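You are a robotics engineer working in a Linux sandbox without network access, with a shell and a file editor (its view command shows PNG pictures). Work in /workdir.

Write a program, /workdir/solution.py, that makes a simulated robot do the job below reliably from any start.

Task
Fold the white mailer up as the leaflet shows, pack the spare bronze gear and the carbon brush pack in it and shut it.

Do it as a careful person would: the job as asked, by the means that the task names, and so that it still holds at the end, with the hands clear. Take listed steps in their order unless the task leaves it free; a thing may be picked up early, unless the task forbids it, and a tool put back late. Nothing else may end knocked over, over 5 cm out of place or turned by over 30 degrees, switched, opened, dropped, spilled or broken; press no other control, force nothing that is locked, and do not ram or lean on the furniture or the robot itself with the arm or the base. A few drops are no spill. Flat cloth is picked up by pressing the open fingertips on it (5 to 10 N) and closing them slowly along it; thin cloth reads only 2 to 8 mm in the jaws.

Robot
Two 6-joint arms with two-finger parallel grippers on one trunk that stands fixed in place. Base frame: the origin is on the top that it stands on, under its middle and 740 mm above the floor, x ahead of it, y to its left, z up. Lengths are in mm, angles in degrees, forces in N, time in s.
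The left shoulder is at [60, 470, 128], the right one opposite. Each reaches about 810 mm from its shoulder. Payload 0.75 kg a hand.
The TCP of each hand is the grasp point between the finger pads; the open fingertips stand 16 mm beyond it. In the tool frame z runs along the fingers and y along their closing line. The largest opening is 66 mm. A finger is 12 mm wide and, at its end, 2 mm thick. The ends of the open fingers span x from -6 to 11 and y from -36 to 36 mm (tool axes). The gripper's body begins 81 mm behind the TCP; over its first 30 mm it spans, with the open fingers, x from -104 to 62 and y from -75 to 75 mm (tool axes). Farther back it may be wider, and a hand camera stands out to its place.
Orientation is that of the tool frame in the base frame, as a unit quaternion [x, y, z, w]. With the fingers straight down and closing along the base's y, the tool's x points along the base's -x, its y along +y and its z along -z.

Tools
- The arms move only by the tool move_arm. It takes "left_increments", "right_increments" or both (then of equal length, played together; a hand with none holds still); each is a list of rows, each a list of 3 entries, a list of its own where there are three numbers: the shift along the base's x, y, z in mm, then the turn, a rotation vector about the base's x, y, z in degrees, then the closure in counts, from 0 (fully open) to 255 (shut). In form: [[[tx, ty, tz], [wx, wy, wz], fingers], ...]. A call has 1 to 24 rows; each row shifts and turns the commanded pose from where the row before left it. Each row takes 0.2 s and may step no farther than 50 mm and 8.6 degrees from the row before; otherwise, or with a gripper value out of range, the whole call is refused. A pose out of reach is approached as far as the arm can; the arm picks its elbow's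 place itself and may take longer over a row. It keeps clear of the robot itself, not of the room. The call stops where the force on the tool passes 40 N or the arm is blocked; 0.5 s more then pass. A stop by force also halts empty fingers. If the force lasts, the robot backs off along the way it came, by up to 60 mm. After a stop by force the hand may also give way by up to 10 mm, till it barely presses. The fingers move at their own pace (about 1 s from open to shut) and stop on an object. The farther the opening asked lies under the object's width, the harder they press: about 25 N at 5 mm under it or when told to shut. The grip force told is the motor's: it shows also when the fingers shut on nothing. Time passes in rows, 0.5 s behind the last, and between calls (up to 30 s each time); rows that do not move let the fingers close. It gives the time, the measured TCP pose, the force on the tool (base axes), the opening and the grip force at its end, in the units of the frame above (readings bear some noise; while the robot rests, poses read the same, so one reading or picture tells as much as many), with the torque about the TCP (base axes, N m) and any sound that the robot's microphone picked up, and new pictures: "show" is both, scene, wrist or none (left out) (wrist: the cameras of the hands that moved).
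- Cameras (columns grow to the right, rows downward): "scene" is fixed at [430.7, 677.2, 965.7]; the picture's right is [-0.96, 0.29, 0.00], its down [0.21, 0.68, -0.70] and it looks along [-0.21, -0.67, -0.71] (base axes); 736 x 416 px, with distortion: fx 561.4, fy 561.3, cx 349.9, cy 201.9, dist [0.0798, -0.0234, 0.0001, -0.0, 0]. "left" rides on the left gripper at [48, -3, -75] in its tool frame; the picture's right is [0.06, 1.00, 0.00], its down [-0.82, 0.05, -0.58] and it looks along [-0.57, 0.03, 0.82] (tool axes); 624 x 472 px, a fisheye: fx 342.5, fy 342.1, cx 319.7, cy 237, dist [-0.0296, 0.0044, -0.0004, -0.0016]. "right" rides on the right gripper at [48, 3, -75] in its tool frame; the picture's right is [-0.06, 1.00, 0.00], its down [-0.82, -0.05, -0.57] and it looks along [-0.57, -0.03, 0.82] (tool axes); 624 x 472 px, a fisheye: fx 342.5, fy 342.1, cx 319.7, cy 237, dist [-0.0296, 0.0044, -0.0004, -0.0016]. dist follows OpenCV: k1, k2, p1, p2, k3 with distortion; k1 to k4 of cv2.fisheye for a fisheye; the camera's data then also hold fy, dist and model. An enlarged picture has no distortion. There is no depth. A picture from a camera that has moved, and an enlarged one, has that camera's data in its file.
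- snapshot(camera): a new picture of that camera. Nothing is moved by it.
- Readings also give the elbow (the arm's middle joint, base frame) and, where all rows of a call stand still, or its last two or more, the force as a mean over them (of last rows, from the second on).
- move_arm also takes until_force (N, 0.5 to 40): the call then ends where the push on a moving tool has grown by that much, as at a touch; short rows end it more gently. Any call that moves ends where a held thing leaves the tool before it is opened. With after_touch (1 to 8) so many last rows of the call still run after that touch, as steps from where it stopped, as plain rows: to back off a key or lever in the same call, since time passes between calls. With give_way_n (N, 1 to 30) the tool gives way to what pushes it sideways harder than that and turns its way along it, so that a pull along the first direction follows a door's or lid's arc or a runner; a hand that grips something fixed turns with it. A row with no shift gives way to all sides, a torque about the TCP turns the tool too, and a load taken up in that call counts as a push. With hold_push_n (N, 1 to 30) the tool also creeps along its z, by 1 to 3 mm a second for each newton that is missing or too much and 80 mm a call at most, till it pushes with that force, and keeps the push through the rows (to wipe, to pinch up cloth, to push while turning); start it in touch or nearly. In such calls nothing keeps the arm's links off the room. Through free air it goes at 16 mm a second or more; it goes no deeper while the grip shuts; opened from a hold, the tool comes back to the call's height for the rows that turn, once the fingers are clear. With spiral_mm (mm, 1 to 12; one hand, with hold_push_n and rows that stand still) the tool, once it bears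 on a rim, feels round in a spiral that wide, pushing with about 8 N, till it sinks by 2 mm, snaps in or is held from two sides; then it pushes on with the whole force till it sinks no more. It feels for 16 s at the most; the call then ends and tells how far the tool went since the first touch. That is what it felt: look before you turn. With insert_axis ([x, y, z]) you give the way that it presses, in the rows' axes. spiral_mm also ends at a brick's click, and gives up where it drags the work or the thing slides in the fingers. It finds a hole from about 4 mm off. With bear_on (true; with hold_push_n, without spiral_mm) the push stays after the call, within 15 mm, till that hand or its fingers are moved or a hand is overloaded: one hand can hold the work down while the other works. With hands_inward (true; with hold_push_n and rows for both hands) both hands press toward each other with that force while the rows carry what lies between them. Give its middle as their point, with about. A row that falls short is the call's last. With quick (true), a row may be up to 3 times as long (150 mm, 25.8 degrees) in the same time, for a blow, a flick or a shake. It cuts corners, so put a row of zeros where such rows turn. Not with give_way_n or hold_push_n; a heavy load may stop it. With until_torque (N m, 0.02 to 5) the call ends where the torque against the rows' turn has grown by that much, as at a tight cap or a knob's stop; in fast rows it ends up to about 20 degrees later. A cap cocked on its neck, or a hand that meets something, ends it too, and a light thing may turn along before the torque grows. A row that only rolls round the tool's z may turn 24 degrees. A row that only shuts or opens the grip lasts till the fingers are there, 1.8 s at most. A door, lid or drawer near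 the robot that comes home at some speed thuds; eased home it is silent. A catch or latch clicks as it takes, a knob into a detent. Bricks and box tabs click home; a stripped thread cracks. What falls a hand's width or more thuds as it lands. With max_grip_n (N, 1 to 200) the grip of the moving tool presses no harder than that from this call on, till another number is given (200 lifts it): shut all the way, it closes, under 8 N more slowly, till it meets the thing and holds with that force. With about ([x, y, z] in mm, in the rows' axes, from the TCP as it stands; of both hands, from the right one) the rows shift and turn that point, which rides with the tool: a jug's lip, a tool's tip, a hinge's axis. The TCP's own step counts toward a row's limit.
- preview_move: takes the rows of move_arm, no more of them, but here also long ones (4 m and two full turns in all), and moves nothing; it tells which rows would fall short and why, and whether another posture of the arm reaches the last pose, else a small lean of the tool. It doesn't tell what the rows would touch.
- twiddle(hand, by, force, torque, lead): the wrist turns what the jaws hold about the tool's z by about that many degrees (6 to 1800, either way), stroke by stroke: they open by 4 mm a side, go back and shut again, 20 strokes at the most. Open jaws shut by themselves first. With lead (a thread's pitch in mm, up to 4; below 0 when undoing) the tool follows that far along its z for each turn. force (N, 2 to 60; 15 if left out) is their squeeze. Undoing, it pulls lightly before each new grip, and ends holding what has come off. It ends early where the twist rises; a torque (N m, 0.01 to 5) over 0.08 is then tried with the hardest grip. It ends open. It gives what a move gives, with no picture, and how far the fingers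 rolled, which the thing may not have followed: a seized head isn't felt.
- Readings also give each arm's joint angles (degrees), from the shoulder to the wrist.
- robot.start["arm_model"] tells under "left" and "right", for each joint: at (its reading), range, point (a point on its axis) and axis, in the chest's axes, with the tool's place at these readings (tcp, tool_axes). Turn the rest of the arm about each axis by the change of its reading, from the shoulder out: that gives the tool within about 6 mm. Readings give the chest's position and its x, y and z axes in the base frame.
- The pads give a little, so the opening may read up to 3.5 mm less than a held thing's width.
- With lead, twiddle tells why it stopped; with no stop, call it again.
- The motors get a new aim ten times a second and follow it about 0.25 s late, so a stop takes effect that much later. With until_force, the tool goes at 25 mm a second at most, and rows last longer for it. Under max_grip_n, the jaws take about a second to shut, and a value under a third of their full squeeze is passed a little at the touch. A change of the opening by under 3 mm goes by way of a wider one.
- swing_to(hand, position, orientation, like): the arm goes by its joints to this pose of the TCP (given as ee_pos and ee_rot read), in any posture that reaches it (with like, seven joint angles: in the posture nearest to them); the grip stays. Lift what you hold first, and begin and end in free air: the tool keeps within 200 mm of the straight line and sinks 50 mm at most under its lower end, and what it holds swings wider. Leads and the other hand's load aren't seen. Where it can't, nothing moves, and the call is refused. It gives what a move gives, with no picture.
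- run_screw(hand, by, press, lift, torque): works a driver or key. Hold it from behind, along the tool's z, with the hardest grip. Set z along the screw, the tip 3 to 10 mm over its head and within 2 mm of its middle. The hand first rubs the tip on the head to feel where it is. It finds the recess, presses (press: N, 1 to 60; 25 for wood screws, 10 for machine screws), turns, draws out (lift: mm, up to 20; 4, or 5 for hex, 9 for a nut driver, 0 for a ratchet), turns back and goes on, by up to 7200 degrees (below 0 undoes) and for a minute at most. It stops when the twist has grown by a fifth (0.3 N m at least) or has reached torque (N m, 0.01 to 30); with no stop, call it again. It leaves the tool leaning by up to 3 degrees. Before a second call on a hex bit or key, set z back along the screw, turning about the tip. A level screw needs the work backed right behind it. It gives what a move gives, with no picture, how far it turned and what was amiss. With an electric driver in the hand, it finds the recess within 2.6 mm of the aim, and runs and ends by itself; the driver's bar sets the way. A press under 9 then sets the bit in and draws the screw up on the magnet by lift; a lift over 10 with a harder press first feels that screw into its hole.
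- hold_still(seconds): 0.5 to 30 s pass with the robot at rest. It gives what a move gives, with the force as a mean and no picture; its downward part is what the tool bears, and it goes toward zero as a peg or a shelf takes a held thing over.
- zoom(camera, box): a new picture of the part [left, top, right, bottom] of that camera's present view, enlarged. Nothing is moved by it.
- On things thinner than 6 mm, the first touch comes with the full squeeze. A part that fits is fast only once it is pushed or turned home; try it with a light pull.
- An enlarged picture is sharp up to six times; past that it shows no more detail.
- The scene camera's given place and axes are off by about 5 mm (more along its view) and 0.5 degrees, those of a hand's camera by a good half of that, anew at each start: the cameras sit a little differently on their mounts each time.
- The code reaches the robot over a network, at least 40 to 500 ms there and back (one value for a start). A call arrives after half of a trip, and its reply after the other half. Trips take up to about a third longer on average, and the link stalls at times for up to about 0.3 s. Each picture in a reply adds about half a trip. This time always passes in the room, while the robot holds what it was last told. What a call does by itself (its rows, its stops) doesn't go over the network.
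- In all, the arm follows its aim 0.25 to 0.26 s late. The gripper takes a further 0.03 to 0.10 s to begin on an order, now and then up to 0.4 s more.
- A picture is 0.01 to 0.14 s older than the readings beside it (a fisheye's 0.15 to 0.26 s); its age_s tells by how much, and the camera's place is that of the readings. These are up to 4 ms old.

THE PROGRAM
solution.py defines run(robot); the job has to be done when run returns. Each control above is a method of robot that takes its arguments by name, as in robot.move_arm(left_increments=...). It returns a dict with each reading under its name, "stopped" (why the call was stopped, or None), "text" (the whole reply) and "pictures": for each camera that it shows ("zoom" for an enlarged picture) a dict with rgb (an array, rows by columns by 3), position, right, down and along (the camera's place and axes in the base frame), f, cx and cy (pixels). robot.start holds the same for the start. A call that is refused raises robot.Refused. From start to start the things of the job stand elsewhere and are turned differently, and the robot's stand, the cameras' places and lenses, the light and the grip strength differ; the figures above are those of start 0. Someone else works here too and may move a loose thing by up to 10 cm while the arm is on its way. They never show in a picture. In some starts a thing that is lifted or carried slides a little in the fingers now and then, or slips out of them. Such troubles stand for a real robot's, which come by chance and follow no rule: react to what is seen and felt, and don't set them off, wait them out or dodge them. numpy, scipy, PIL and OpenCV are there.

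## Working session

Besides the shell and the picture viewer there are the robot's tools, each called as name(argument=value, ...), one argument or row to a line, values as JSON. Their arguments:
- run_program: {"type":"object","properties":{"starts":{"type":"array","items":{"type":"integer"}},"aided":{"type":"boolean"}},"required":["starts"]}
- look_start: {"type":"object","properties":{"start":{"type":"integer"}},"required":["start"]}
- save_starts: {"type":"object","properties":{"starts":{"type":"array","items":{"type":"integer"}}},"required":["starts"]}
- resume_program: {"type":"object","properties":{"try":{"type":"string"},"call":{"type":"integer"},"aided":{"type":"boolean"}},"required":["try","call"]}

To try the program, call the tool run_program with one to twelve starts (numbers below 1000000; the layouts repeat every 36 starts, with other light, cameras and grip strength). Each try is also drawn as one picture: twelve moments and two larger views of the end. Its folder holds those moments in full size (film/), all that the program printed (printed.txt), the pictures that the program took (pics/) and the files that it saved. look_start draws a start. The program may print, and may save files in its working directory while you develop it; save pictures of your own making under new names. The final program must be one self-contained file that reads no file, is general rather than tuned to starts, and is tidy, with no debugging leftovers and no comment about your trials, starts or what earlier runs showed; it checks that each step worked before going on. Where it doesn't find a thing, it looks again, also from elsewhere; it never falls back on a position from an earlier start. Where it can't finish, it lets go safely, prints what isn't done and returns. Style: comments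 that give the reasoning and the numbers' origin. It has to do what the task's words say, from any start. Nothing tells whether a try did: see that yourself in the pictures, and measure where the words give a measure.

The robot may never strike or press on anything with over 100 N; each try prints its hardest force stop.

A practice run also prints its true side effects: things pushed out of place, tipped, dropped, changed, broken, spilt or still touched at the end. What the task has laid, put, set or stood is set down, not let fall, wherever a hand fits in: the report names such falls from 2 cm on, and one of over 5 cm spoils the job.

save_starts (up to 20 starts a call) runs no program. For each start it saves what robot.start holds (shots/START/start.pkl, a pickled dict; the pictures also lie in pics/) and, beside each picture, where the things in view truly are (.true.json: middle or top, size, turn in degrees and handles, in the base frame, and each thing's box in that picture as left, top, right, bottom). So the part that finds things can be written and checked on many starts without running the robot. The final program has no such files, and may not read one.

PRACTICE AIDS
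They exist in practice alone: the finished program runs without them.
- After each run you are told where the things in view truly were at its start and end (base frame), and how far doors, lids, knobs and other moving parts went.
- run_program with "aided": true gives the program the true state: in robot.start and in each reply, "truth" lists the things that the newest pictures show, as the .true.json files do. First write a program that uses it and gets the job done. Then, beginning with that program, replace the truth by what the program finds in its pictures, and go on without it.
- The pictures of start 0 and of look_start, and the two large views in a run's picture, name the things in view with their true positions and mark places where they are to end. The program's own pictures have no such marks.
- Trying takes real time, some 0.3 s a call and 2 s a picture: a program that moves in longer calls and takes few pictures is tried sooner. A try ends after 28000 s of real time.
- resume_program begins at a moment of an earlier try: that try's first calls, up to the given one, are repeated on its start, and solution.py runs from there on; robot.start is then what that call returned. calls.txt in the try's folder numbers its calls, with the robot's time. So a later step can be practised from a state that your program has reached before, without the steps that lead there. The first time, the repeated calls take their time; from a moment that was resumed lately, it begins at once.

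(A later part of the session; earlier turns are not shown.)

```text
truly, at the end (base frame, mm): white mailer middle [230.0, 7.0, 2.0], turned 91.0 degrees; spare bronze gear middle [233.0, 31.0, 11.0], turned 176.0 degrees; white mailer inside top [226.0, 7.0, 3.0], turned 91.0 degrees; carbon brush pack middle [-34.0, -308.0, 9.0], turned 66.0 degrees; white mailer left lid wing middle [174.0, -87.0, 107.0], turned to -0.6 degrees (shut 90.0, open 0.0); white mailer right lid wing middle [172.0, 99.0, 107.0], turned to 0.2 degrees (shut 90.0, open 0.0); white mailer right wall top middle [228.0, 87.0, 59.0], turned to 95.2 degrees (shut 90.0, open 0.0); white mailer left wall top middle [231.0, -73.0, 59.0], turned to 95.2 degrees (shut 90.0, open 0.0); white mailer right outer wall middle [228.0, 91.0, 31.0], turned to 89.5 degrees (shut 90.0, open 0.0); white mailer right front ear middle [258.0, 88.0, 31.0], turned to 89.4 degrees (shut 90.0, open 0.0); white mailer left outer wall middle [231.0, -77.0, 31.0], turned to 89.5 degrees (shut 90.0, open 0.0); white mailer left front ear middle [261.0, -73.0, 31.0], turned to 89.4 degrees (shut 90.0, open 0.0); white mailer right inner wall middle [228.0, 83.0, 31.0], turned to 84.1 degrees (shut 90.0, open 0.0); white mailer left inner wall middle [231.0, -69.0, 31.0], turned to 84.1 degrees (shut 90.0, open 0.0); white mailer right back ear middle [199.0, 87.0, 30.0], turned to 89.4 degrees (shut 90.0, open 0.0); white mailer left back ear middle [201.0, -74.0, 30.0], turned to 89.4 degrees (shut 90.0, open 0.0)
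truly, parts that move: white mailer left front ear turns from 90 (shut) to 0 (open) degrees: -0 at the start, -23.5 to 172 on the way, 89.4 at the end; white mailer front wall turns from 90 (shut) to 0 (open) degrees: 0 at the start, 0 to 146.1 on the way, 85.2 at the end; white mailer left outer wall turns from 90 (shut) to 0 (open) degrees: -0 at the start, -0.1 to 90.4 on the way, 89.5 at the end; white mailer left wall top turns from 90 (shut) to 0 (open) degrees: -0 at the start, -0.2 to 120.3 on the way, 95.2 at the end; white mailer left inner wall turns from 90 (shut) to 0 (open) degrees: -0 at the start, -37.9 to 110.4 on the way, 84.1 at the end; white mailer left back ear turns from 90 (shut) to 0 (open) degrees: 0 at the start, -15.4 to 167.5 on the way, 89.4 at the end; white mailer back wall turns from 90 (shut) to 0 (open) degrees: -0 at the start, -0 to 145.6 on the way, 85.9 at the end; white mailer right front ear turns from 90 (shut) to 0 (open) degrees: -0 at the start, -23.5 to 172 on the way, 89.4 at the end
making room: a pose was out of reach
the brush pack: a pose was out of reach
the brush pack: a pose was out of reach
the brush pack: a pose was out of reach
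Stopped: the brush pack has not worked. Not done: pack the gear and the brush pack; shut the lid

start 371: the program ran to its end; ended at 784 s after 418 calls; force stops 0; side effects: none; picture: runs/092_start371/film.png
truly, at the start (base frame, mm): white mailer middle [214.0, 117.0, 2.0], turned 123.0 degrees; spare bronze gear middle [170.0, -243.0, 8.0], turned -128.0 degrees; white mailer inside top [210.0, 115.0, 3.0], turned 123.0 degrees; carbon brush pack middle [113.0, -161.0, 9.0], turned -25.0 degrees; white mailer front wall middle [278.0, 159.0, 2.0], turned to 0.0 degrees (shut 90.0, open 0.0); white mailer left front ear middle [333.0, 74.0, 2.0], turned to -0.0 degrees (shut 90.0, open 0.0); white mailer left inner wall middle [310.0, -31.0, 2.0], turned to -0.0 degrees (shut 90.0, open 0.0); white mailer right front ear middle [222.0, 243.0, 2.0], turned to -0.0 degrees (shut 90.0, open 0.0); white mailer left wall top middle [293.0, -4.0, 2.0], turned to -0.0 degrees (shut 90.0, open 0.0); white mailer left outer wall middle [275.0, 23.0, 2.0], turned to -0.0 degrees (shut 90.0, open 0.0); white mailer left back ear middle [205.0, -10.0, 2.0], turned to 0.0 degrees (shut 90.0, open 0.0); white mailer right outer wall middle [152.0, 211.0, 2.0], turned to -0.0 degrees (shut 90.0, open 0.0); white mailer left lid wing middle [135.0, -45.0, 2.0], turned to 0.0 degrees (shut 90.0, open 0.0); white mailer back wall middle [148.0, 74.0, 2.0], turned to -0.0 degrees (shut 90.0, open 0.0); white mailer right wall top middle [134.0, 238.0, 2.0], turned to -0.0 degrees (shut 90.0, open 0.0); white mailer right inner wall middle [117.0, 264.0, 2.0], turned to -0.0 degrees (shut 90.0, open 0.0)
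truly, at the end (base frame, mm): white mailer middle [227.0, 3.0, 1.0], turned 89.0 degrees; spare bronze gear middle [230.0, 30.0, 11.0], turned 162.0 degrees; carbon brush pack middle [226.0, -25.0, 11.0], turned 179.0 degrees; white mailer right wall top middle [228.0, 84.0, 59.0], turned to 94.7 degrees (shut 90.0, open 0.0); white mailer left wall top middle [226.0, -77.0, 59.0], turned to 94.5 degrees (shut 90.0, open 0.0); white mailer right front ear middle [258.0, 83.0, 31.0], turned to 89.4 degrees (shut 90.0, open 0.0); white mailer left front ear middle [256.0, -77.0, 31.0], turned to 89.4 degrees (shut 90.0, open 0.0); white mailer right outer wall middle [228.0, 87.0, 31.0], turned to 89.5 degrees (shut 90.0, open 0.0); white mailer right lid wing middle [226.0, 74.0, 36.0], turned to 93.6 degrees (shut 90.0, open 0.0); white mailer left outer wall middle [226.0, -80.0, 31.0], turned to 89.5 degrees (shut 90.0, open 0.0); white mailer right inner wall middle [228.0, 80.0, 31.0], turned to 84.6 degrees (shut 90.0, open 0.0); white mailer left inner wall middle [226.0, -73.0, 31.0], turned to 85.2 degrees (shut 90.0, open 0.0); white mailer left lid wing middle [225.0, -64.0, 37.0], turned to 103.1 degrees (shut 90.0, open 0.0); white mailer lid middle [227.0, 3.0, 57.0], turned to 91.5 degrees (shut 90.0, open 0.0); white mailer front wall middle [278.0, 3.0, 30.0], turned to 84.8 degrees (shut 90.0, open 0.0); white mailer tuck flap middle [273.0, 3.0, 29.0], turned to 87.9 degrees (shut 90.0, open 0.0)
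truly, parts that move: white mailer front wall turns from 90 (shut) to 0 (open) degrees: 0 at the start, 0 to 145.6 on the way, 84.8 at the end; white mailer left front ear turns from 90 (shut) to 0 (open) degrees: -0 at the start, -21.7 to 172 on the way, 89.4 at the end; white mailer left inner wall turns from 90 (shut) to 0 (open) degrees: -0 at the start, -47 to 104.3 on the way, 85.2 at the end; white mailer right front ear turns from 90 (shut) to 0 (open) degrees: -0 at the start, -21.7 to 172 on the way, 89.4 at the end; white mailer left wall top turns from 90 (shut) to 0 (open) degrees: -0 at the start, -0.2 to 121.3 on the way, 94.5 at the end; white mailer left outer wall turns from 90 (shut) to 0 (open) degrees: -0 at the start, -0.1 to 90.4 on the way, 89.5 at the end; white mailer left back ear turns from 90 (shut) to 0 (open) degrees: 0 at the start, -14.3 to 171.2 on the way, 89.4 at the end; white mailer right outer wall turns from 90 (shut) to 0 (open) degrees: -0 at the start, -0.9 to 90.3 on the way, 89.5 at the end
The mailer is folded, packed and shut.

start 372: the program ran to its end; ended at 685 s after 396 calls; force stops 0; side effects: none; picture: runs/092_start372/film.png
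truly, at the start (base frame, mm): white mailer middle [189.0, 21.0, 2.0], turned 116.0 degrees; spare bronze gear middle [177.0, -223.0, 8.0], turned -77.0 degrees; white mailer inside top [186.0, 19.0, 3.0], turned 116.0 degrees; carbon brush pack middle [80.0, -225.0, 9.0], turned 59.0 degrees; white mailer left front ear middle [302.0, -38.0, 2.0], turned to -0.0 degrees (shut 90.0, open 0.0); white mailer front wall middle [259.0, 54.0, 2.0], turned to 0.0 degrees (shut 90.0, open 0.0); white mailer left outer wall middle [238.0, -81.0, 2.0], turned to -0.0 degrees (shut 90.0, open 0.0); white mailer left wall top middle [252.0, -110.0, 2.0], turned to -0.0 degrees (shut 90.0, open 0.0); white mailer left inner wall middle [265.0, -138.0, 2.0], turned to -0.0 degrees (shut 90.0, open 0.0); white mailer left back ear middle [164.0, -104.0, 2.0], turned to 0.0 degrees (shut 90.0, open 0.0); white mailer right front ear middle [215.0, 145.0, 2.0], turned to -0.0 degrees (shut 90.0, open 0.0); white mailer back wall middle [119.0, -13.0, 2.0], turned to -0.0 degrees (shut 90.0, open 0.0); white mailer right outer wall middle [141.0, 122.0, 2.0], turned to -0.0 degrees (shut 90.0, open 0.0); white mailer right wall top middle [127.0, 151.0, 2.0], turned to -0.0 degrees (shut 90.0, open 0.0); white mailer right back ear middle [76.0, 79.0, 2.0], turned to 0.0 degrees (shut 90.0, open 0.0); white mailer left lid wing middle [90.0, -130.0, 2.0], turned to 0.0 degrees (shut 90.0, open 0.0)
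truly, at the end (base frame, mm): white mailer middle [233.0, 7.0, 2.0], turned 92.0 degrees; white mailer right wall top middle [230.0, 87.0, 59.0], turned to 94.9 degrees (shut 90.0, open 0.0); white mailer left wall top middle [235.0, -73.0, 59.0], turned to 94.9 degrees (shut 90.0, open 0.0); white mailer right front ear middle [260.0, 88.0, 31.0], turned to 89.4 degrees (shut 90.0, open 0.0); white mailer left front ear middle [266.0, -72.0, 31.0], turned to 89.4 degrees (shut 90.0, open 0.0); white mailer right outer wall middle [230.0, 91.0, 31.0], turned to 89.5 degrees (shut 90.0, open 0.0); white mailer right lid wing middle [229.0, 78.0, 36.0], turned to 93.0 degrees (shut 90.0, open 0.0); white mailer left outer wall middle [235.0, -76.0, 31.0], turned to 89.6 degrees (shut 90.0, open 0.0); white mailer right inner wall middle [230.0, 84.0, 31.0], turned to 84.4 degrees (shut 90.0, open 0.0); white mailer left inner wall middle [235.0, -70.0, 31.0], turned to 85.5 degrees (shut 90.0, open 0.0); white mailer left lid wing middle [234.0, -60.0, 37.0], turned to 102.9 degrees (shut 90.0, open 0.0); white mailer lid middle [233.0, 7.0, 57.0], turned to 91.5 degrees (shut 90.0, open 0.0); white mailer front wall middle [284.0, 9.0, 30.0], turned to 85.0 degrees (shut 90.0, open 0.0); white mailer tuck flap middle [279.0, 9.0, 29.0], turned to 87.9 degrees (shut 90.0, open 0.0); white mailer back wall middle [184.0, 6.0, 31.0], turned to 91.3 degrees (shut 90.0, open 0.0)
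truly, parts that move: white mailer left front ear turns from 90 (shut) to 0 (open) degrees: -0 at the start, -22.1 to 172 on the way, 89.4 at the end; white mailer front wall turns from 90 (shut) to 0 (open) degrees: 0 at the start, 0 to 145.5 on the way, 85 at the end; white mailer left outer wall turns from 90 (shut) to 0 (open) degrees: -0 at the start, -0.1 to 90.5 on the way, 89.6 at the end; white mailer left wall top turns from 90 (shut) to 0 (open) degrees: -0 at the start, -0.2 to 121 on the way, 94.9 at the end; white mailer left inner wall turns from 90 (shut) to 0 (open) degrees: -0 at the start, -44.6 to 109.9 on the way, 85.5 at the end; white mailer left back ear turns from 90 (shut) to 0 (open) degrees: 0 at the start, -15.6 to 170.2 on the way, 89.4 at the end; white mailer right front ear turns from 90 (shut) to 0 (open) degrees: -0 at the start, -22.1 to 172 on the way, 89.4 at the end; white mailer back wall turns from 90 (shut) to 0 (open) degrees: -0 at the start, -0 to 145.6 on the way, 91.3 at the end
The mailer is folded, packed and shut.

start 373: the program ran to its end; ended at 823 s after 373 calls; force stops 0; side effects: none; picture: runs/092_start373/film.png
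truly, at the start (base frame, mm): white mailer middle [237.0, 1.0, 2.0], turned 68.0 degrees; spare bronze gear middle [192.0, -319.0, 8.0], turned 16.0 degrees; white mailer inside top [234.0, 2.0, 3.0], turned 68.0 degrees; carbon brush pack middle [15.0, -268.0, 9.0], turned 66.0 degrees; white mailer front wall middle [309.0, -29.0, 2.0], turned to 0.0 degrees (shut 90.0, open 0.0); white mailer right front ear middle [347.0, 65.0, 2.0], turned to -0.0 degrees (shut 90.0, open 0.0); white mailer right outer wall middle [280.0, 105.0, 2.0], turned to -0.0 degrees (shut 90.0, open 0.0); white mailer left front ear middle [270.0, -122.0, 2.0], turned to -0.0 degrees (shut 90.0, open 0.0); white mailer back wall middle [165.0, 31.0, 2.0], turned to -0.0 degrees (shut 90.0, open 0.0); white mailer right wall top middle [293.0, 135.0, 2.0], turned to -0.0 degrees (shut 90.0, open 0.0); white mailer left outer wall middle [195.0, -103.0, 2.0], turned to -0.0 degrees (shut 90.0, open 0.0); white mailer right back ear middle [205.0, 124.0, 2.0], turned to 0.0 degrees (shut 90.0, open 0.0); white mailer right inner wall middle [305.0, 164.0, 2.0], turned to -0.0 degrees (shut 90.0, open 0.0); white mailer left wall top middle [182.0, -133.0, 2.0], turned to -0.0 degrees (shut 90.0, open 0.0); white mailer left back ear middle [128.0, -63.0, 2.0], turned to 0.0 degrees (shut 90.0, open 0.0); white mailer left inner wall middle [170.0, -162.0, 2.0], turned to -0.0 degrees (shut 90.0, open 0.0)
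truly, at the end (base frame, mm): white mailer middle [225.0, 12.0, 1.0], turned 84.0 degrees; white mailer right wall top middle [233.0, 92.0, 59.0], turned to 94.8 degrees (shut 90.0, open 0.0); white mailer left wall top middle [217.0, -68.0, 59.0], turned to 94.7 degrees (shut 90.0, open 0.0); white mailer right front ear middle [263.0, 89.0, 31.0], turned to 89.4 degrees (shut 90.0, open 0.0); white mailer left front ear middle [247.0, -70.0, 31.0], turned to 89.4 degrees (shut 90.0, open 0.0); white mailer right outer wall middle [234.0, 95.0, 31.0], turned to 89.5 degrees (shut 90.0, open 0.0); white mailer right lid wing middle [231.0, 82.0, 36.0], turned to 95.9 degrees (shut 90.0, open 0.0); white mailer right inner wall middle [233.0, 88.0, 31.0], turned to 84.5 degrees (shut 90.0, open 0.0); white mailer left outer wall middle [217.0, -71.0, 31.0], turned to 89.6 degrees (shut 90.0, open 0.0); white mailer left inner wall middle [217.0, -64.0, 31.0], turned to 85.7 degrees (shut 90.0, open 0.0); white mailer left lid wing middle [217.0, -55.0, 37.0], turned to 103.0 degrees (shut 90.0, open 0.0); white mailer lid middle [225.0, 12.0, 57.0], turned to 91.5 degrees (shut 90.0, open 0.0); white mailer front wall middle [276.0, 7.0, 30.0], turned to 84.9 degrees (shut 90.0, open 0.0); white mailer tuck flap middle [271.0, 8.0, 29.0], turned to 87.9 degrees (shut 90.0, open 0.0); white mailer back wall middle [177.0, 17.0, 31.0], turned to 91.3 degrees (shut 90.0, open 0.0)
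truly, parts that move: white mailer front wall turns from 90 (shut) to 0 (open) degrees: 0 at the start, 0 to 144.2 on the way, 84.9 at the end; white mailer right front ear turns from 90 (shut) to 0 (open) degrees: -0 at the start, -22.2 to 172 on the way, 89.4 at the end; white mailer right outer wall turns from 90 (shut) to 0 (open) degrees: -0 at the start, -2.1 to 90.3 on the way, 89.5 at the end; white mailer left front ear turns from 90 (shut) to 0 (open) degrees: -0 at the start, -18.7 to 172 on the way, 89.4 at the end; white mailer back wall turns from 90 (shut) to 0 (open) degrees: -0 at the start, -0 to 146.2 on the way, 91.3 at the end; white mailer right wall top turns from 90 (shut) to 0 (open) degrees: -0 at the start, -0.5 to 108.9 on the way, 94.8 at the end; white mailer left outer wall turns from 90 (shut) to 0 (open) degrees: -0 at the start, -0.1 to 90.4 on the way, 89.6 at the end; white mailer right back ear turns from 90 (shut) to 0 (open) degrees: 0 at the start, -17.9 to 167.3 on the way, 89.4 at the end
The mailer is folded, packed and shut.

start 375: the program ran to its end; ended at 771 s after 393 calls; force stops 0; side effects: none; picture: runs/092_start375/film.png
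truly, at the start (base frame, mm): white mailer middle [223.0, 96.0, 2.0], turned 64.0 degrees; spare bronze gear middle [172.0, -201.0, 8.0], turned 98.0 degrees; white mailer inside top [219.0, 97.0, 3.0], turned 64.0 degrees; carbon brush pack middle [18.0, -252.0, 9.0], turned 0.0 degrees; white mailer front wall middle [292.0, 61.0, 2.0], turned to 0.0 degrees (shut 90.0, open 0.0); white mailer right front ear middle [336.0, 153.0, 2.0], turned to -0.0 degrees (shut 90.0, open 0.0); white mailer right outer wall middle [272.0, 197.0, 2.0], turned to -0.0 degrees (shut 90.0, open 0.0); white mailer left front ear middle [247.0, -29.0, 2.0], turned to -0.0 degrees (shut 90.0, open 0.0); white mailer right wall top middle [287.0, 226.0, 2.0], turned to -0.0 degrees (shut 90.0, open 0.0); white mailer right inner wall middle [300.0, 254.0, 2.0], turned to -0.0 degrees (shut 90.0, open 0.0); white mailer left outer wall middle [173.0, -5.0, 2.0], turned to -0.0 degrees (shut 90.0, open 0.0); white mailer back wall middle [153.0, 130.0, 2.0], turned to -0.0 degrees (shut 90.0, open 0.0); white mailer right back ear middle [199.0, 220.0, 2.0], turned to 0.0 degrees (shut 90.0, open 0.0); white mailer left wall top middle [159.0, -34.0, 2.0], turned to -0.0 degrees (shut 90.0, open 0.0); white mailer left back ear middle [109.0, 39.0, 2.0], turned to 0.0 degrees (shut 90.0, open 0.0); white mailer left inner wall middle [145.0, -63.0, 2.0], turned to -0.0 degrees (shut 90.0, open 0.0)
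truly, at the end (base frame, mm): white mailer middle [221.0, 5.0, 2.0], turned 88.0 degrees; carbon brush pack middle [225.0, -25.0, 11.0], turned -3.0 degrees; white mailer right wall top middle [224.0, 85.0, 59.0], turned to 95.0 degrees (shut 90.0, open 0.0); white mailer left wall top middle [218.0, -75.0, 59.0], turned to 94.9 degrees (shut 90.0, open 0.0); white mailer right front ear middle [254.0, 84.0, 31.0], turned to 89.4 degrees (shut 90.0, open 0.0); white mailer left front ear middle [248.0, -76.0, 31.0], turned to 89.4 degrees (shut 90.0, open 0.0); white mailer right outer wall middle [224.0, 89.0, 31.0], turned to 89.5 degrees (shut 90.0, open 0.0); white mailer right lid wing middle [222.0, 75.0, 36.0], turned to 95.2 degrees (shut 90.0, open 0.0); white mailer right inner wall middle [224.0, 81.0, 31.0], turned to 84.2 degrees (shut 90.0, open 0.0); white mailer left outer wall middle [218.0, -78.0, 31.0], turned to 89.6 degrees (shut 90.0, open 0.0); white mailer left inner wall middle [218.0, -72.0, 31.0], turned to 85.3 degrees (shut 90.0, open 0.0); white mailer left lid wing middle [217.0, -62.0, 37.0], turned to 103.1 degrees (shut 90.0, open 0.0); white mailer lid middle [221.0, 5.0, 57.0], turned to 91.5 degrees (shut 90.0, open 0.0); white mailer front wall middle [272.0, 3.0, 30.0], turned to 84.9 degrees (shut 90.0, open 0.0); white mailer tuck flap middle [267.0, 3.0, 29.0], turned to 87.9 degrees (shut 90.0, open 0.0); white mailer back wall middle [173.0, 7.0, 31.0], turned to 91.3 degrees (shut 90.0, open 0.0)
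truly, parts that move: white mailer front wall turns from 90 (shut) to 0 (open) degrees: 0 at the start, 0 to 145.3 on the way, 84.9 at the end; white mailer right front ear turns from 90 (shut) to 0 (open) degrees: -0 at the start, -22.7 to 172 on the way, 89.4 at the end; white mailer right outer wall turns from 90 (shut) to 0 (open) degrees: -0 at the start, -2.7 to 90.4 on the way, 89.5 at the end; white mailer left front ear turns from 90 (shut) to 0 (open) degrees: -0 at the start, -21 to 172 on the way, 89.4 at the end; white mailer right wall top turns from 90 (shut) to 0 (open) degrees: -0 at the start, -0.4 to 121.9 on the way, 95 at the end; white mailer right inner wall turns from 90 (shut) to 0 (open) degrees: -0 at the start, -40.7 to 109 on the way, 84.2 at the end; white mailer left outer wall turns from 90 (shut) to 0 (open) degrees: -0 at the start, -0.1 to 90.5 on the way, 89.6 at the end; white mailer back wall turns from 90 (shut) to 0 (open) degrees: -0 at the start, -0 to 145.6 on the way, 91.3 at the end
The mailer is folded, packed and shut.

start 376: the program ran to its end; ended at 726 s after 413 calls; force stops 0; side effects: none; picture: runs/092_start376/film.png
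truly, at the start (base frame, mm): white mailer middle [189.0, 172.0, 2.0], turned 128.0 degrees; white mailer inside top [186.0, 170.0, 3.0], turned 128.0 degrees; carbon brush pack middle [236.0, -234.0, 9.0], turned -130.0 degrees; white mailer left inner wall middle [297.0, 33.0, 2.0], turned to -0.0 degrees (shut 90.0, open 0.0); white mailer left front ear middle [312.0, 139.0, 2.0], turned to -0.0 degrees (shut 90.0, open 0.0); white mailer front wall middle [251.0, 220.0, 2.0], turned to 0.0 degrees (shut 90.0, open 0.0); white mailer left wall top middle [278.0, 58.0, 2.0], turned to -0.0 degrees (shut 90.0, open 0.0); white mailer left outer wall middle [258.0, 83.0, 2.0], turned to -0.0 degrees (shut 90.0, open 0.0); white mailer left back ear middle [191.0, 45.0, 2.0], turned to 0.0 degrees (shut 90.0, open 0.0); white mailer right front ear middle [188.0, 299.0, 2.0], turned to -0.0 degrees (shut 90.0, open 0.0); white mailer left lid wing middle [124.0, 4.0, 2.0], turned to 0.0 degrees (shut 90.0, open 0.0); white mailer right outer wall middle [120.0, 261.0, 2.0], turned to -0.0 degrees (shut 90.0, open 0.0); white mailer back wall middle [127.0, 124.0, 2.0], turned to -0.0 degrees (shut 90.0, open 0.0); white mailer right wall top middle [101.0, 287.0, 2.0], turned to -0.0 degrees (shut 90.0, open 0.0); white mailer right inner wall middle [81.0, 312.0, 2.0], turned to -0.0 degrees (shut 90.0, open 0.0); white mailer right back ear middle [67.0, 205.0, 2.0], turned to 0.0 degrees (shut 90.0, open 0.0)
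truly, at the end (base frame, mm): white mailer middle [225.0, 9.0, 2.0], turned 87.0 degrees; spare bronze gear middle [230.0, 33.0, 11.0], turned 19.0 degrees; carbon brush pack middle [227.0, -20.0, 11.0], turned 177.0 degrees; white mailer right wall top middle [229.0, 89.0, 59.0], turned to 95.0 degrees (shut 90.0, open 0.0); white mailer left wall top middle [222.0, -72.0, 59.0], turned to 95.2 degrees (shut 90.0, open 0.0); white mailer left front ear middle [252.0, -73.0, 31.0], turned to 89.4 degrees (shut 90.0, open 0.0); white mailer right front ear middle [259.0, 87.0, 31.0], turned to 89.4 degrees (shut 90.0, open 0.0); white mailer left outer wall middle [221.0, -75.0, 31.0], turned to 89.6 degrees (shut 90.0, open 0.0); white mailer right outer wall middle [229.0, 92.0, 31.0], turned to 89.5 degrees (shut 90.0, open 0.0); white mailer right lid wing middle [227.0, 79.0, 36.0], turned to 92.9 degrees (shut 90.0, open 0.0); white mailer left inner wall middle [222.0, -68.0, 31.0], turned to 85.2 degrees (shut 90.0, open 0.0); white mailer right inner wall middle [229.0, 85.0, 31.0], turned to 84.2 degrees (shut 90.0, open 0.0); white mailer left lid wing middle [221.0, -59.0, 37.0], turned to 102.9 degrees (shut 90.0, open 0.0); white mailer lid middle [225.0, 9.0, 57.0], turned to 91.5 degrees (shut 90.0, open 0.0); white mailer front wall middle [277.0, 6.0, 30.0], turned to 85.0 degrees (shut 90.0, open 0.0); white mailer tuck flap middle [272.0, 7.0, 29.0], turned to 87.9 degrees (shut 90.0, open 0.0)
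truly, parts that move: white mailer left inner wall turns from 90 (shut) to 0 (open) degrees: -0 at the start, -47.3 to 109.3 on the way, 85.2 at the end; white mailer left front ear turns from 90 (shut) to 0 (open) degrees: -0 at the start, -21 to 172 on the way, 89.4 at the end; white mailer front wall turns from 90 (shut) to 0 (open) degrees: 0 at the start, -0.1 to 145.1 on the way, 85 at the end; white mailer left wall top turns from 90 (shut) to 0 (open) degrees: -0 at the start, -0.3 to 129 on the way, 95.2 at the end; white mailer left outer wall turns from 90 (shut) to 0 (open) degrees: -0 at the start, -0.1 to 90.4 on the way, 89.6 at the end; white mailer left back ear turns from 90 (shut) to 0 (open) degrees: 0 at the start, -16.6 to 171 on the way, 89.4 at the end; white mailer right front ear turns from 90 (shut) to 0 (open) degrees: -0 at the start, -21 to 172 on the way, 89.4 at the end; white mailer left lid wing turns from 90 (shut) to 0 (open) degrees: 0 at the start, -42.2 to 172 on the way, 102.9 at the end
The mailer is folded, packed and shut.

start 377: the program ran to its end; ended at 787 s after 397 calls; force stops 0; side effects: none; picture: runs/092_start377/film.png
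truly, at the start (base frame, mm): white mailer middle [246.0, -22.0, 2.0], turned 78.0 degrees; spare bronze gear middle [45.0, -252.0, 8.0], turned 66.0 degrees; white mailer inside top [242.0, -21.0, 3.0], turned 78.0 degrees; carbon brush pack middle [152.0, -339.0, 9.0], turned -165.0 degrees; white mailer front wall middle [322.0, -38.0, 2.0], turned to 0.0 degrees (shut 90.0, open 0.0); white mailer right front ear middle [342.0, 61.0, 2.0], turned to -0.0 degrees (shut 90.0, open 0.0); white mailer right outer wall middle [269.0, 88.0, 2.0], turned to -0.0 degrees (shut 90.0, open 0.0); white mailer back wall middle [170.0, -6.0, 2.0], turned to -0.0 degrees (shut 90.0, open 0.0); white mailer right wall top middle [276.0, 120.0, 2.0], turned to -0.0 degrees (shut 90.0, open 0.0); white mailer left front ear middle [300.0, -137.0, 2.0], turned to -0.0 degrees (shut 90.0, open 0.0); white mailer right back ear middle [192.0, 93.0, 2.0], turned to 0.0 degrees (shut 90.0, open 0.0); white mailer left outer wall middle [223.0, -132.0, 2.0], turned to -0.0 degrees (shut 90.0, open 0.0); white mailer right inner wall middle [283.0, 151.0, 2.0], turned to -0.0 degrees (shut 90.0, open 0.0); white mailer left back ear middle [150.0, -105.0, 2.0], turned to 0.0 degrees (shut 90.0, open 0.0); white mailer left wall top middle [216.0, -164.0, 2.0], turned to -0.0 degrees (shut 90.0, open 0.0); white mailer lid middle [95.0, 10.0, 2.0], turned to -0.0 degrees (shut 90.0, open 0.0)
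truly, at the end (base frame, mm): white mailer middle [231.0, 6.0, 2.0], turned 89.0 degrees; spare bronze gear middle [236.0, 37.0, 11.0], turned -26.0 degrees; carbon brush pack middle [233.0, -23.0, 11.0], turned 178.0 degrees; white mailer right wall top middle [233.0, 86.0, 59.0], turned to 94.9 degrees (shut 90.0, open 0.0); white mailer left wall top middle [230.0, -75.0, 59.0], turned to 94.8 degrees (shut 90.0, open 0.0); white mailer right front ear middle [264.0, 85.0, 31.0], turned to 89.4 degrees (shut 90.0, open 0.0); white mailer left front ear middle [260.0, -75.0, 31.0], turned to 89.4 degrees (shut 90.0, open 0.0); white mailer right outer wall middle [233.0, 89.0, 31.0], turned to 89.5 degrees (shut 90.0, open 0.0); white mailer left outer wall middle [230.0, -78.0, 31.0], turned to 89.6 degrees (shut 90.0, open 0.0); white mailer right lid wing middle [232.0, 75.0, 36.0], turned to 95.8 degrees (shut 90.0, open 0.0); white mailer right inner wall middle [233.0, 82.0, 31.0], turned to 84.4 degrees (shut 90.0, open 0.0); white mailer left inner wall middle [230.0, -71.0, 31.0], turned to 85.6 degrees (shut 90.0, open 0.0); white mailer left lid wing middle [229.0, -62.0, 37.0], turned to 103.2 degrees (shut 90.0, open 0.0); white mailer lid middle [231.0, 6.0, 57.0], turned to 91.5 degrees (shut 90.0, open 0.0); white mailer front wall middle [283.0, 4.0, 30.0], turned to 85.0 degrees (shut 90.0, open 0.0); white mailer tuck flap middle [278.0, 4.0, 29.0], turned to 87.9 degrees (shut 90.0, open 0.0)
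truly, parts that move: white mailer front wall turns from 90 (shut) to 0 (open) degrees: 0 at the start, 0 to 146.1 on the way, 85 at the end; white mailer right front ear turns from 90 (shut) to 0 (open) degrees: -0 at the start, -22.7 to 172 on the way, 89.4 at the end; white mailer right outer wall turns from 90 (shut) to 0 (open) degrees: -0 at the start, -0.5 to 90.4 on the way, 89.5 at the end; white mailer back wall turns from 90 (shut) to 0 (open) degrees: -0 at the start, -0 to 144.9 on the way, 91.3 at the end; white mailer right wall top turns from 90 (shut) to 0 (open) degrees: -0 at the start, -0.5 to 110.1 on the way, 94.9 at the end; white mailer left front ear turns from 90 (shut) to 0 (open) degrees: -0 at the start, -22.7 to 172 on the way, 89.4 at the end; white mailer right back ear turns from 90 (shut) to 0 (open) degrees: 0 at the start, -14.2 to 163.4 on the way, 89.4 at the end; white mailer left outer wall turns from 90 (shut) to 0 (open) degrees: -0 at the start, -0.1 to 90.4 on the way, 89.6 at the end
The mailer is folded, packed and shut.

start 378: the program ran to its end; ended at 676 s after 397 calls; force stops 0; side effects: none; picture: runs/092_start378/film.png
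truly, at the start (base frame, mm): white mailer middle [177.0, 11.0, 2.0], turned 75.0 degrees; spare bronze gear middle [119.0, -224.0, 8.0], turned 170.0 degrees; white mailer inside top [173.0, 12.0, 3.0], turned 75.0 degrees; carbon brush pack middle [20.0, -177.0, 9.0], turned -100.0 degrees; white mailer right inner wall middle [223.0, 182.0, 2.0], turned to -0.0 degrees (shut 90.0, open 0.0); white mailer right wall top middle [215.0, 151.0, 2.0], turned to -0.0 degrees (shut 90.0, open 0.0); white mailer left front ear middle [225.0, -106.0, 2.0], turned to -0.0 degrees (shut 90.0, open 0.0); white mailer left inner wall middle [131.0, -159.0, 2.0], turned to -0.0 degrees (shut 90.0, open 0.0)
truly, at the end (base frame, mm): white mailer middle [219.0, 3.0, 1.0], turned 84.0 degrees; white mailer right wall top middle [227.0, 83.0, 59.0], turned to 94.7 degrees (shut 90.0, open 0.0); white mailer left wall top middle [211.0, -77.0, 59.0], turned to 94.4 degrees (shut 90.0, open 0.0); white mailer right front ear middle [257.0, 80.0, 31.0], turned to 89.4 degrees (shut 90.0, open 0.0); white mailer left front ear middle [241.0, -80.0, 31.0], turned to 89.4 degrees (shut 90.0, open 0.0); white mailer right outer wall middle [227.0, 86.0, 31.0], turned to 89.5 degrees (shut 90.0, open 0.0); white mailer right lid wing middle [225.0, 73.0, 36.0], turned to 93.1 degrees (shut 90.0, open 0.0); white mailer right inner wall middle [227.0, 79.0, 31.0], turned to 84.6 degrees (shut 90.0, open 0.0); white mailer left outer wall middle [211.0, -80.0, 31.0], turned to 89.5 degrees (shut 90.0, open 0.0); white mailer left inner wall middle [212.0, -73.0, 31.0], turned to 84.8 degrees (shut 90.0, open 0.0); white mailer left lid wing middle [211.0, -64.0, 37.0], turned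 to 102.7 degrees (shut 90.0, open 0.0); white mailer lid middle [219.0, 3.0, 57.0], turned to 91.5 degrees (shut 90.0, open 0.0); white mailer front wall middle [270.0, -2.0, 30.0], turned to 84.8 degrees (shut 90.0, open 0.0); white mailer tuck flap middle [265.0, -2.0, 29.0], turned to 87.9 degrees (shut 90.0, open 0.0); white mailer back wall middle [171.0, 8.0, 31.0], turned to 91.3 degrees (shut 90.0, open 0.0)
truly, parts that move: white mailer right inner wall turns from 90 (shut) to 0 (open) degrees: -0 at the start, -23.7 to 108.4 on the way, 84.6 at the end; white mailer right wall top turns from 90 (shut) to 0 (open) degrees: -0 at the start, -0.3 to 105 on the way, 94.7 at the end; white mailer left front ear turns from 90 (shut) to 0 (open) degrees: -0 at the start, -20.5 to 172 on the way, 89.4 at the end; white mailer left inner wall turns from 90 (shut) to 0 (open) degrees: -0 at the start, -35.8 to 108.8 on the way, 84.8 at the end; white mailer left wall top turns from 90 (shut) to 0 (open) degrees: -0 at the start, -0.3 to 120.2 on the way, 94.4 at the end; white mailer right outer wall turns from 90 (shut) to 0 (open) degrees: -0 at the start, -1.1 to 90.4 on the way, 89.5 at the end; white mailer left outer wall turns from 90 (shut) to 0 (open) degrees: -0 at the start, -0.1 to 90.4 on the way, 89.5 at the end; white mailer right back ear turns from 90 (shut) to 0 (open) degrees: 0 at the start, -13.8 to 164 on the way, 89.4 at the end
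The mailer is folded, packed and shut.

start 380: the program ran to its end; ended at 731 s after 419 calls; force stops 0; side effects: none; picture: runs/092_start380/film.png
truly, at the start (base frame, mm): white mailer middle [188.0, 96.0, 2.0], turned 69.0 degrees; spare bronze gear middle [117.0, -208.0, 8.0], turned -133.0 degrees; white mailer inside top [184.0, 97.0, 3.0], turned 69.0 degrees; carbon brush pack middle [-2.0, -127.0, 9.0], turned -162.0 degrees; white mailer right front ear middle [296.0, 162.0, 2.0], turned to -0.0 degrees (shut 90.0, open 0.0); white mailer front wall middle [260.0, 67.0, 2.0], turned to 0.0 degrees (shut 90.0, open 0.0); white mailer right outer wall middle [229.0, 200.0, 2.0], turned to -0.0 degrees (shut 90.0, open 0.0); white mailer right wall top middle [241.0, 230.0, 2.0], turned to -0.0 degrees (shut 90.0, open 0.0); white mailer right inner wall middle [252.0, 260.0, 2.0], turned to -0.0 degrees (shut 90.0, open 0.0); white mailer left front ear middle [222.0, -27.0, 2.0], turned to -0.0 degrees (shut 90.0, open 0.0); white mailer right back ear middle [153.0, 218.0, 2.0], turned to 0.0 degrees (shut 90.0, open 0.0); white mailer back wall middle [115.0, 124.0, 2.0], turned to -0.0 degrees (shut 90.0, open 0.0); white mailer left outer wall middle [147.0, -9.0, 2.0], turned to -0.0 degrees (shut 90.0, open 0.0); white mailer left inner wall middle [124.0, -69.0, 2.0], turned to -0.0 degrees (shut 90.0, open 0.0); white mailer left wall top middle [135.0, -39.0, 2.0], turned to -0.0 degrees (shut 90.0, open 0.0); white mailer right lid wing middle [78.0, 238.0, 2.0], turned to 0.0 degrees (shut 90.0, open 0.0)
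truly, at the end (base frame, mm): white mailer middle [218.0, 3.0, 1.0], turned 84.0 degrees; white mailer inside top [214.0, 3.0, 3.0], turned 84.0 degrees; carbon brush pack middle [219.0, -28.0, 11.0], turned 173.0 degrees; white mailer right wall top middle [226.0, 83.0, 59.0], turned to 95.1 degrees (shut 90.0, open 0.0); white mailer left wall top middle [209.0, -77.0, 59.0], turned to 94.4 degrees (shut 90.0, open 0.0); white mailer right front ear middle [256.0, 79.0, 31.0], turned to 89.4 degrees (shut 90.0, open 0.0); white mailer left front ear middle [239.0, -80.0, 31.0], turned to 89.4 degrees (shut 90.0, open 0.0); white mailer right outer wall middle [226.0, 86.0, 31.0], turned to 89.5 degrees (shut 90.0, open 0.0); white mailer right lid wing middle [224.0, 73.0, 36.0], turned to 94.2 degrees (shut 90.0, open 0.0); white mailer right inner wall middle [226.0, 79.0, 31.0], turned to 84.2 degrees (shut 90.0, open 0.0); white mailer left outer wall middle [209.0, -80.0, 31.0], turned to 89.5 degrees (shut 90.0, open 0.0); white mailer left inner wall middle [209.0, -73.0, 31.0], turned to 85.0 degrees (shut 90.0, open 0.0); white mailer left lid wing middle [209.0, -64.0, 37.0], turned to 103.2 degrees (shut 90.0, open 0.0); white mailer lid middle [217.0, 3.0, 57.0], turned to 91.5 degrees (shut 90.0, open 0.0); white mailer front wall middle [269.0, -2.0, 30.0], turned to 85.1 degrees (shut 90.0, open 0.0); white mailer tuck flap middle [264.0, -2.0, 29.0], turned to 87.9 degrees (shut 90.0, open 0.0)
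truly, parts that move: white mailer right front ear turns from 90 (shut) to 0 (open) degrees: -0 at the start, -23.9 to 172 on the way, 89.4 at the end; white mailer front wall turns from 90 (shut) to 0 (open) degrees: 0 at the start, -1.5 to 146.3 on the way, 85.1 at the end; white mailer right outer wall turns from 90 (shut) to 0 (open) degrees: -0 at the start, -3.5 to 90.3 on the way, 89.5 at the end; white mailer right wall top turns from 90 (shut) to 0 (open) degrees: -0 at the start, -0.7 to 116.2 on the way, 95.1 at the end; white mailer right inner wall turns from 90 (shut) to 0 (open) degrees: -0 at the start, -37.7 to 108.7 on the way, 84.2 at the end; white mailer left front ear turns from 90 (shut) to 0 (open) degrees: -0 at the start, -23 to 172 on the way, 89.4 at the end; white mailer right back ear turns from 90 (shut) to 0 (open) degrees: 0 at the start, -14.6 to 166.5 on the way, 89.4 at the end; white mailer back wall turns from 90 (shut) to 0 (open) degrees: -0 at the start, -0 to 145 on the way, 91.3 at the end
The mailer is folded, packed and shut.

start 381: the program ran to its end; ended at 716 s after 401 calls; force stops 3, the hardest at 40 N; side effects: none; picture: runs/092_start381/film.png
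truly, at the start (base frame, mm): white mailer middle [189.0, -2.0, 2.0], turned 111.0 degrees; spare bronze gear middle [-1.0, -263.0, 8.0], turned 57.0 degrees; white mailer inside top [185.0, -3.0, 3.0], turned 111.0 degrees; carbon brush pack middle [235.0, -359.0, 9.0], turned 130.0 degrees; white mailer left inner wall middle [252.0, -166.0, 2.0], turned to -0.0 degrees (shut 90.0, open 0.0); white mailer left wall top middle [241.0, -137.0, 2.0], turned to -0.0 degrees (shut 90.0, open 0.0); white mailer left outer wall middle [229.0, -107.0, 2.0], turned to -0.0 degrees (shut 90.0, open 0.0); white mailer left back ear middle [154.0, -124.0, 2.0], turned to 0.0 degrees (shut 90.0, open 0.0); white mailer right front ear middle [223.0, 120.0, 2.0], turned to -0.0 degrees (shut 90.0, open 0.0); white mailer left lid wing middle [78.0, -144.0, 2.0], turned to 0.0 degrees (shut 90.0, open 0.0)
truly, at the end (base frame, mm): white mailer middle [239.0, 21.0, 2.0], turned 91.0 degrees; spare bronze gear middle [-1.0, -263.0, 8.0], turned 57.0 degrees; white mailer inside top [235.0, 21.0, 3.0], turned 91.0 degrees; carbon brush pack middle [235.0, -359.0, 9.0], turned 130.0 degrees; white mailer left inner wall middle [242.0, -84.0, 77.0], turned to 3.1 degrees (shut 90.0, open 0.0); white mailer left wall top middle [242.0, -98.0, 49.0], turned to 65.4 degrees (shut 90.0, open 0.0); white mailer right lid wing middle [151.0, 112.0, 100.0], turned to 0.2 degrees (shut 90.0, open 0.0); white mailer left lid wing middle [154.0, -74.0, 100.0], turned to -3.1 degrees (shut 90.0, open 0.0); white mailer right inner wall middle [236.0, 197.0, 2.0], turned to -0.0 degrees (shut 90.0, open 0.0); white mailer right front ear middle [276.0, 107.0, 34.0], turned to 75.4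 degrees (shut 90.0, open 0.0); white mailer left outer wall middle [242.0, -81.0, 24.0], turned to 49.3 degrees (shut 90.0, open 0.0); white mailer right wall top middle [236.0, 166.0, 2.0], turned to 0.5 degrees (shut 90.0, open 0.0); white mailer left front ear middle [280.0, -59.0, 35.0], turned to 88.1 degrees (shut 90.0, open 0.0); white mailer right back ear middle [197.0, 110.0, 34.0], turned to 63.4 degrees (shut 90.0, open 0.0); white mailer left back ear middle [202.0, -61.0, 35.0], turned to 86.3 degrees (shut 90.0, open 0.0); white mailer right outer wall middle [237.0, 134.0, 2.0], turned to 0.0 degrees (shut 90.0, open 0.0)
truly, parts that move: white mailer left inner wall turns from 90 (shut) to 0 (open) degrees: -0 at the start, -45.3 to 27.8 on the way, 3.1 at the end; white mailer left wall top turns from 90 (shut) to 0 (open) degrees: -0 at the start, -0.2 to 127.4 on the way, 65.4 at the end; white mailer left outer wall turns from 90 (shut) to 0 (open) degrees: -0 at the start, -0.1 to 90 on the way, 49.3 at the end; white mailer left back ear turns from 90 (shut) to 0 (open) degrees: 0 at the start, -15.4 to 169.6 on the way, 86.3 at the end; white mailer right front ear turns from 90 (shut) to 0 (open) degrees: -0 at the start, -25.1 to 172 on the way, 75.4 at the end; white mailer left lid wing turns from 90 (shut) to 0 (open) degrees: 0 at the start, -42.1 to 59 on the way, -3.1 at the end; white mailer right inner wall turns from 90 (shut) to 0 (open) degrees: -0 at the start, -0 to 0.7 on the way, -0 at the end; white mailer right outer wall turns from 90 (shut) to 0 (open) degrees: -0 at the start, -1.9 to 4.1 on the way, 0 at the end
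the right side wall: stopped in row 2 (right hand): the force on the tool passed its limit at 40 N (the readings are from after the stop); the commanded pose is now the measured one
the right side wall: stopped in row 2 (right hand): the force on the tool passed its limit at 40 N (the readings are from after the stop); the commanded pose is now the measured one
the right side wall: the mailer is not to be seen
the right side wall: a finger has slipped off its ear
the right side wall: stopped in row 2 (right hand): the force on the tool passed its limit at 40 N (the readings are from after the stop); the commanded pose is now the measured one
Stopped: the right side wall has not worked. Not done: roll the side walls over; pack the gear and the brush pack; shut the lid
```

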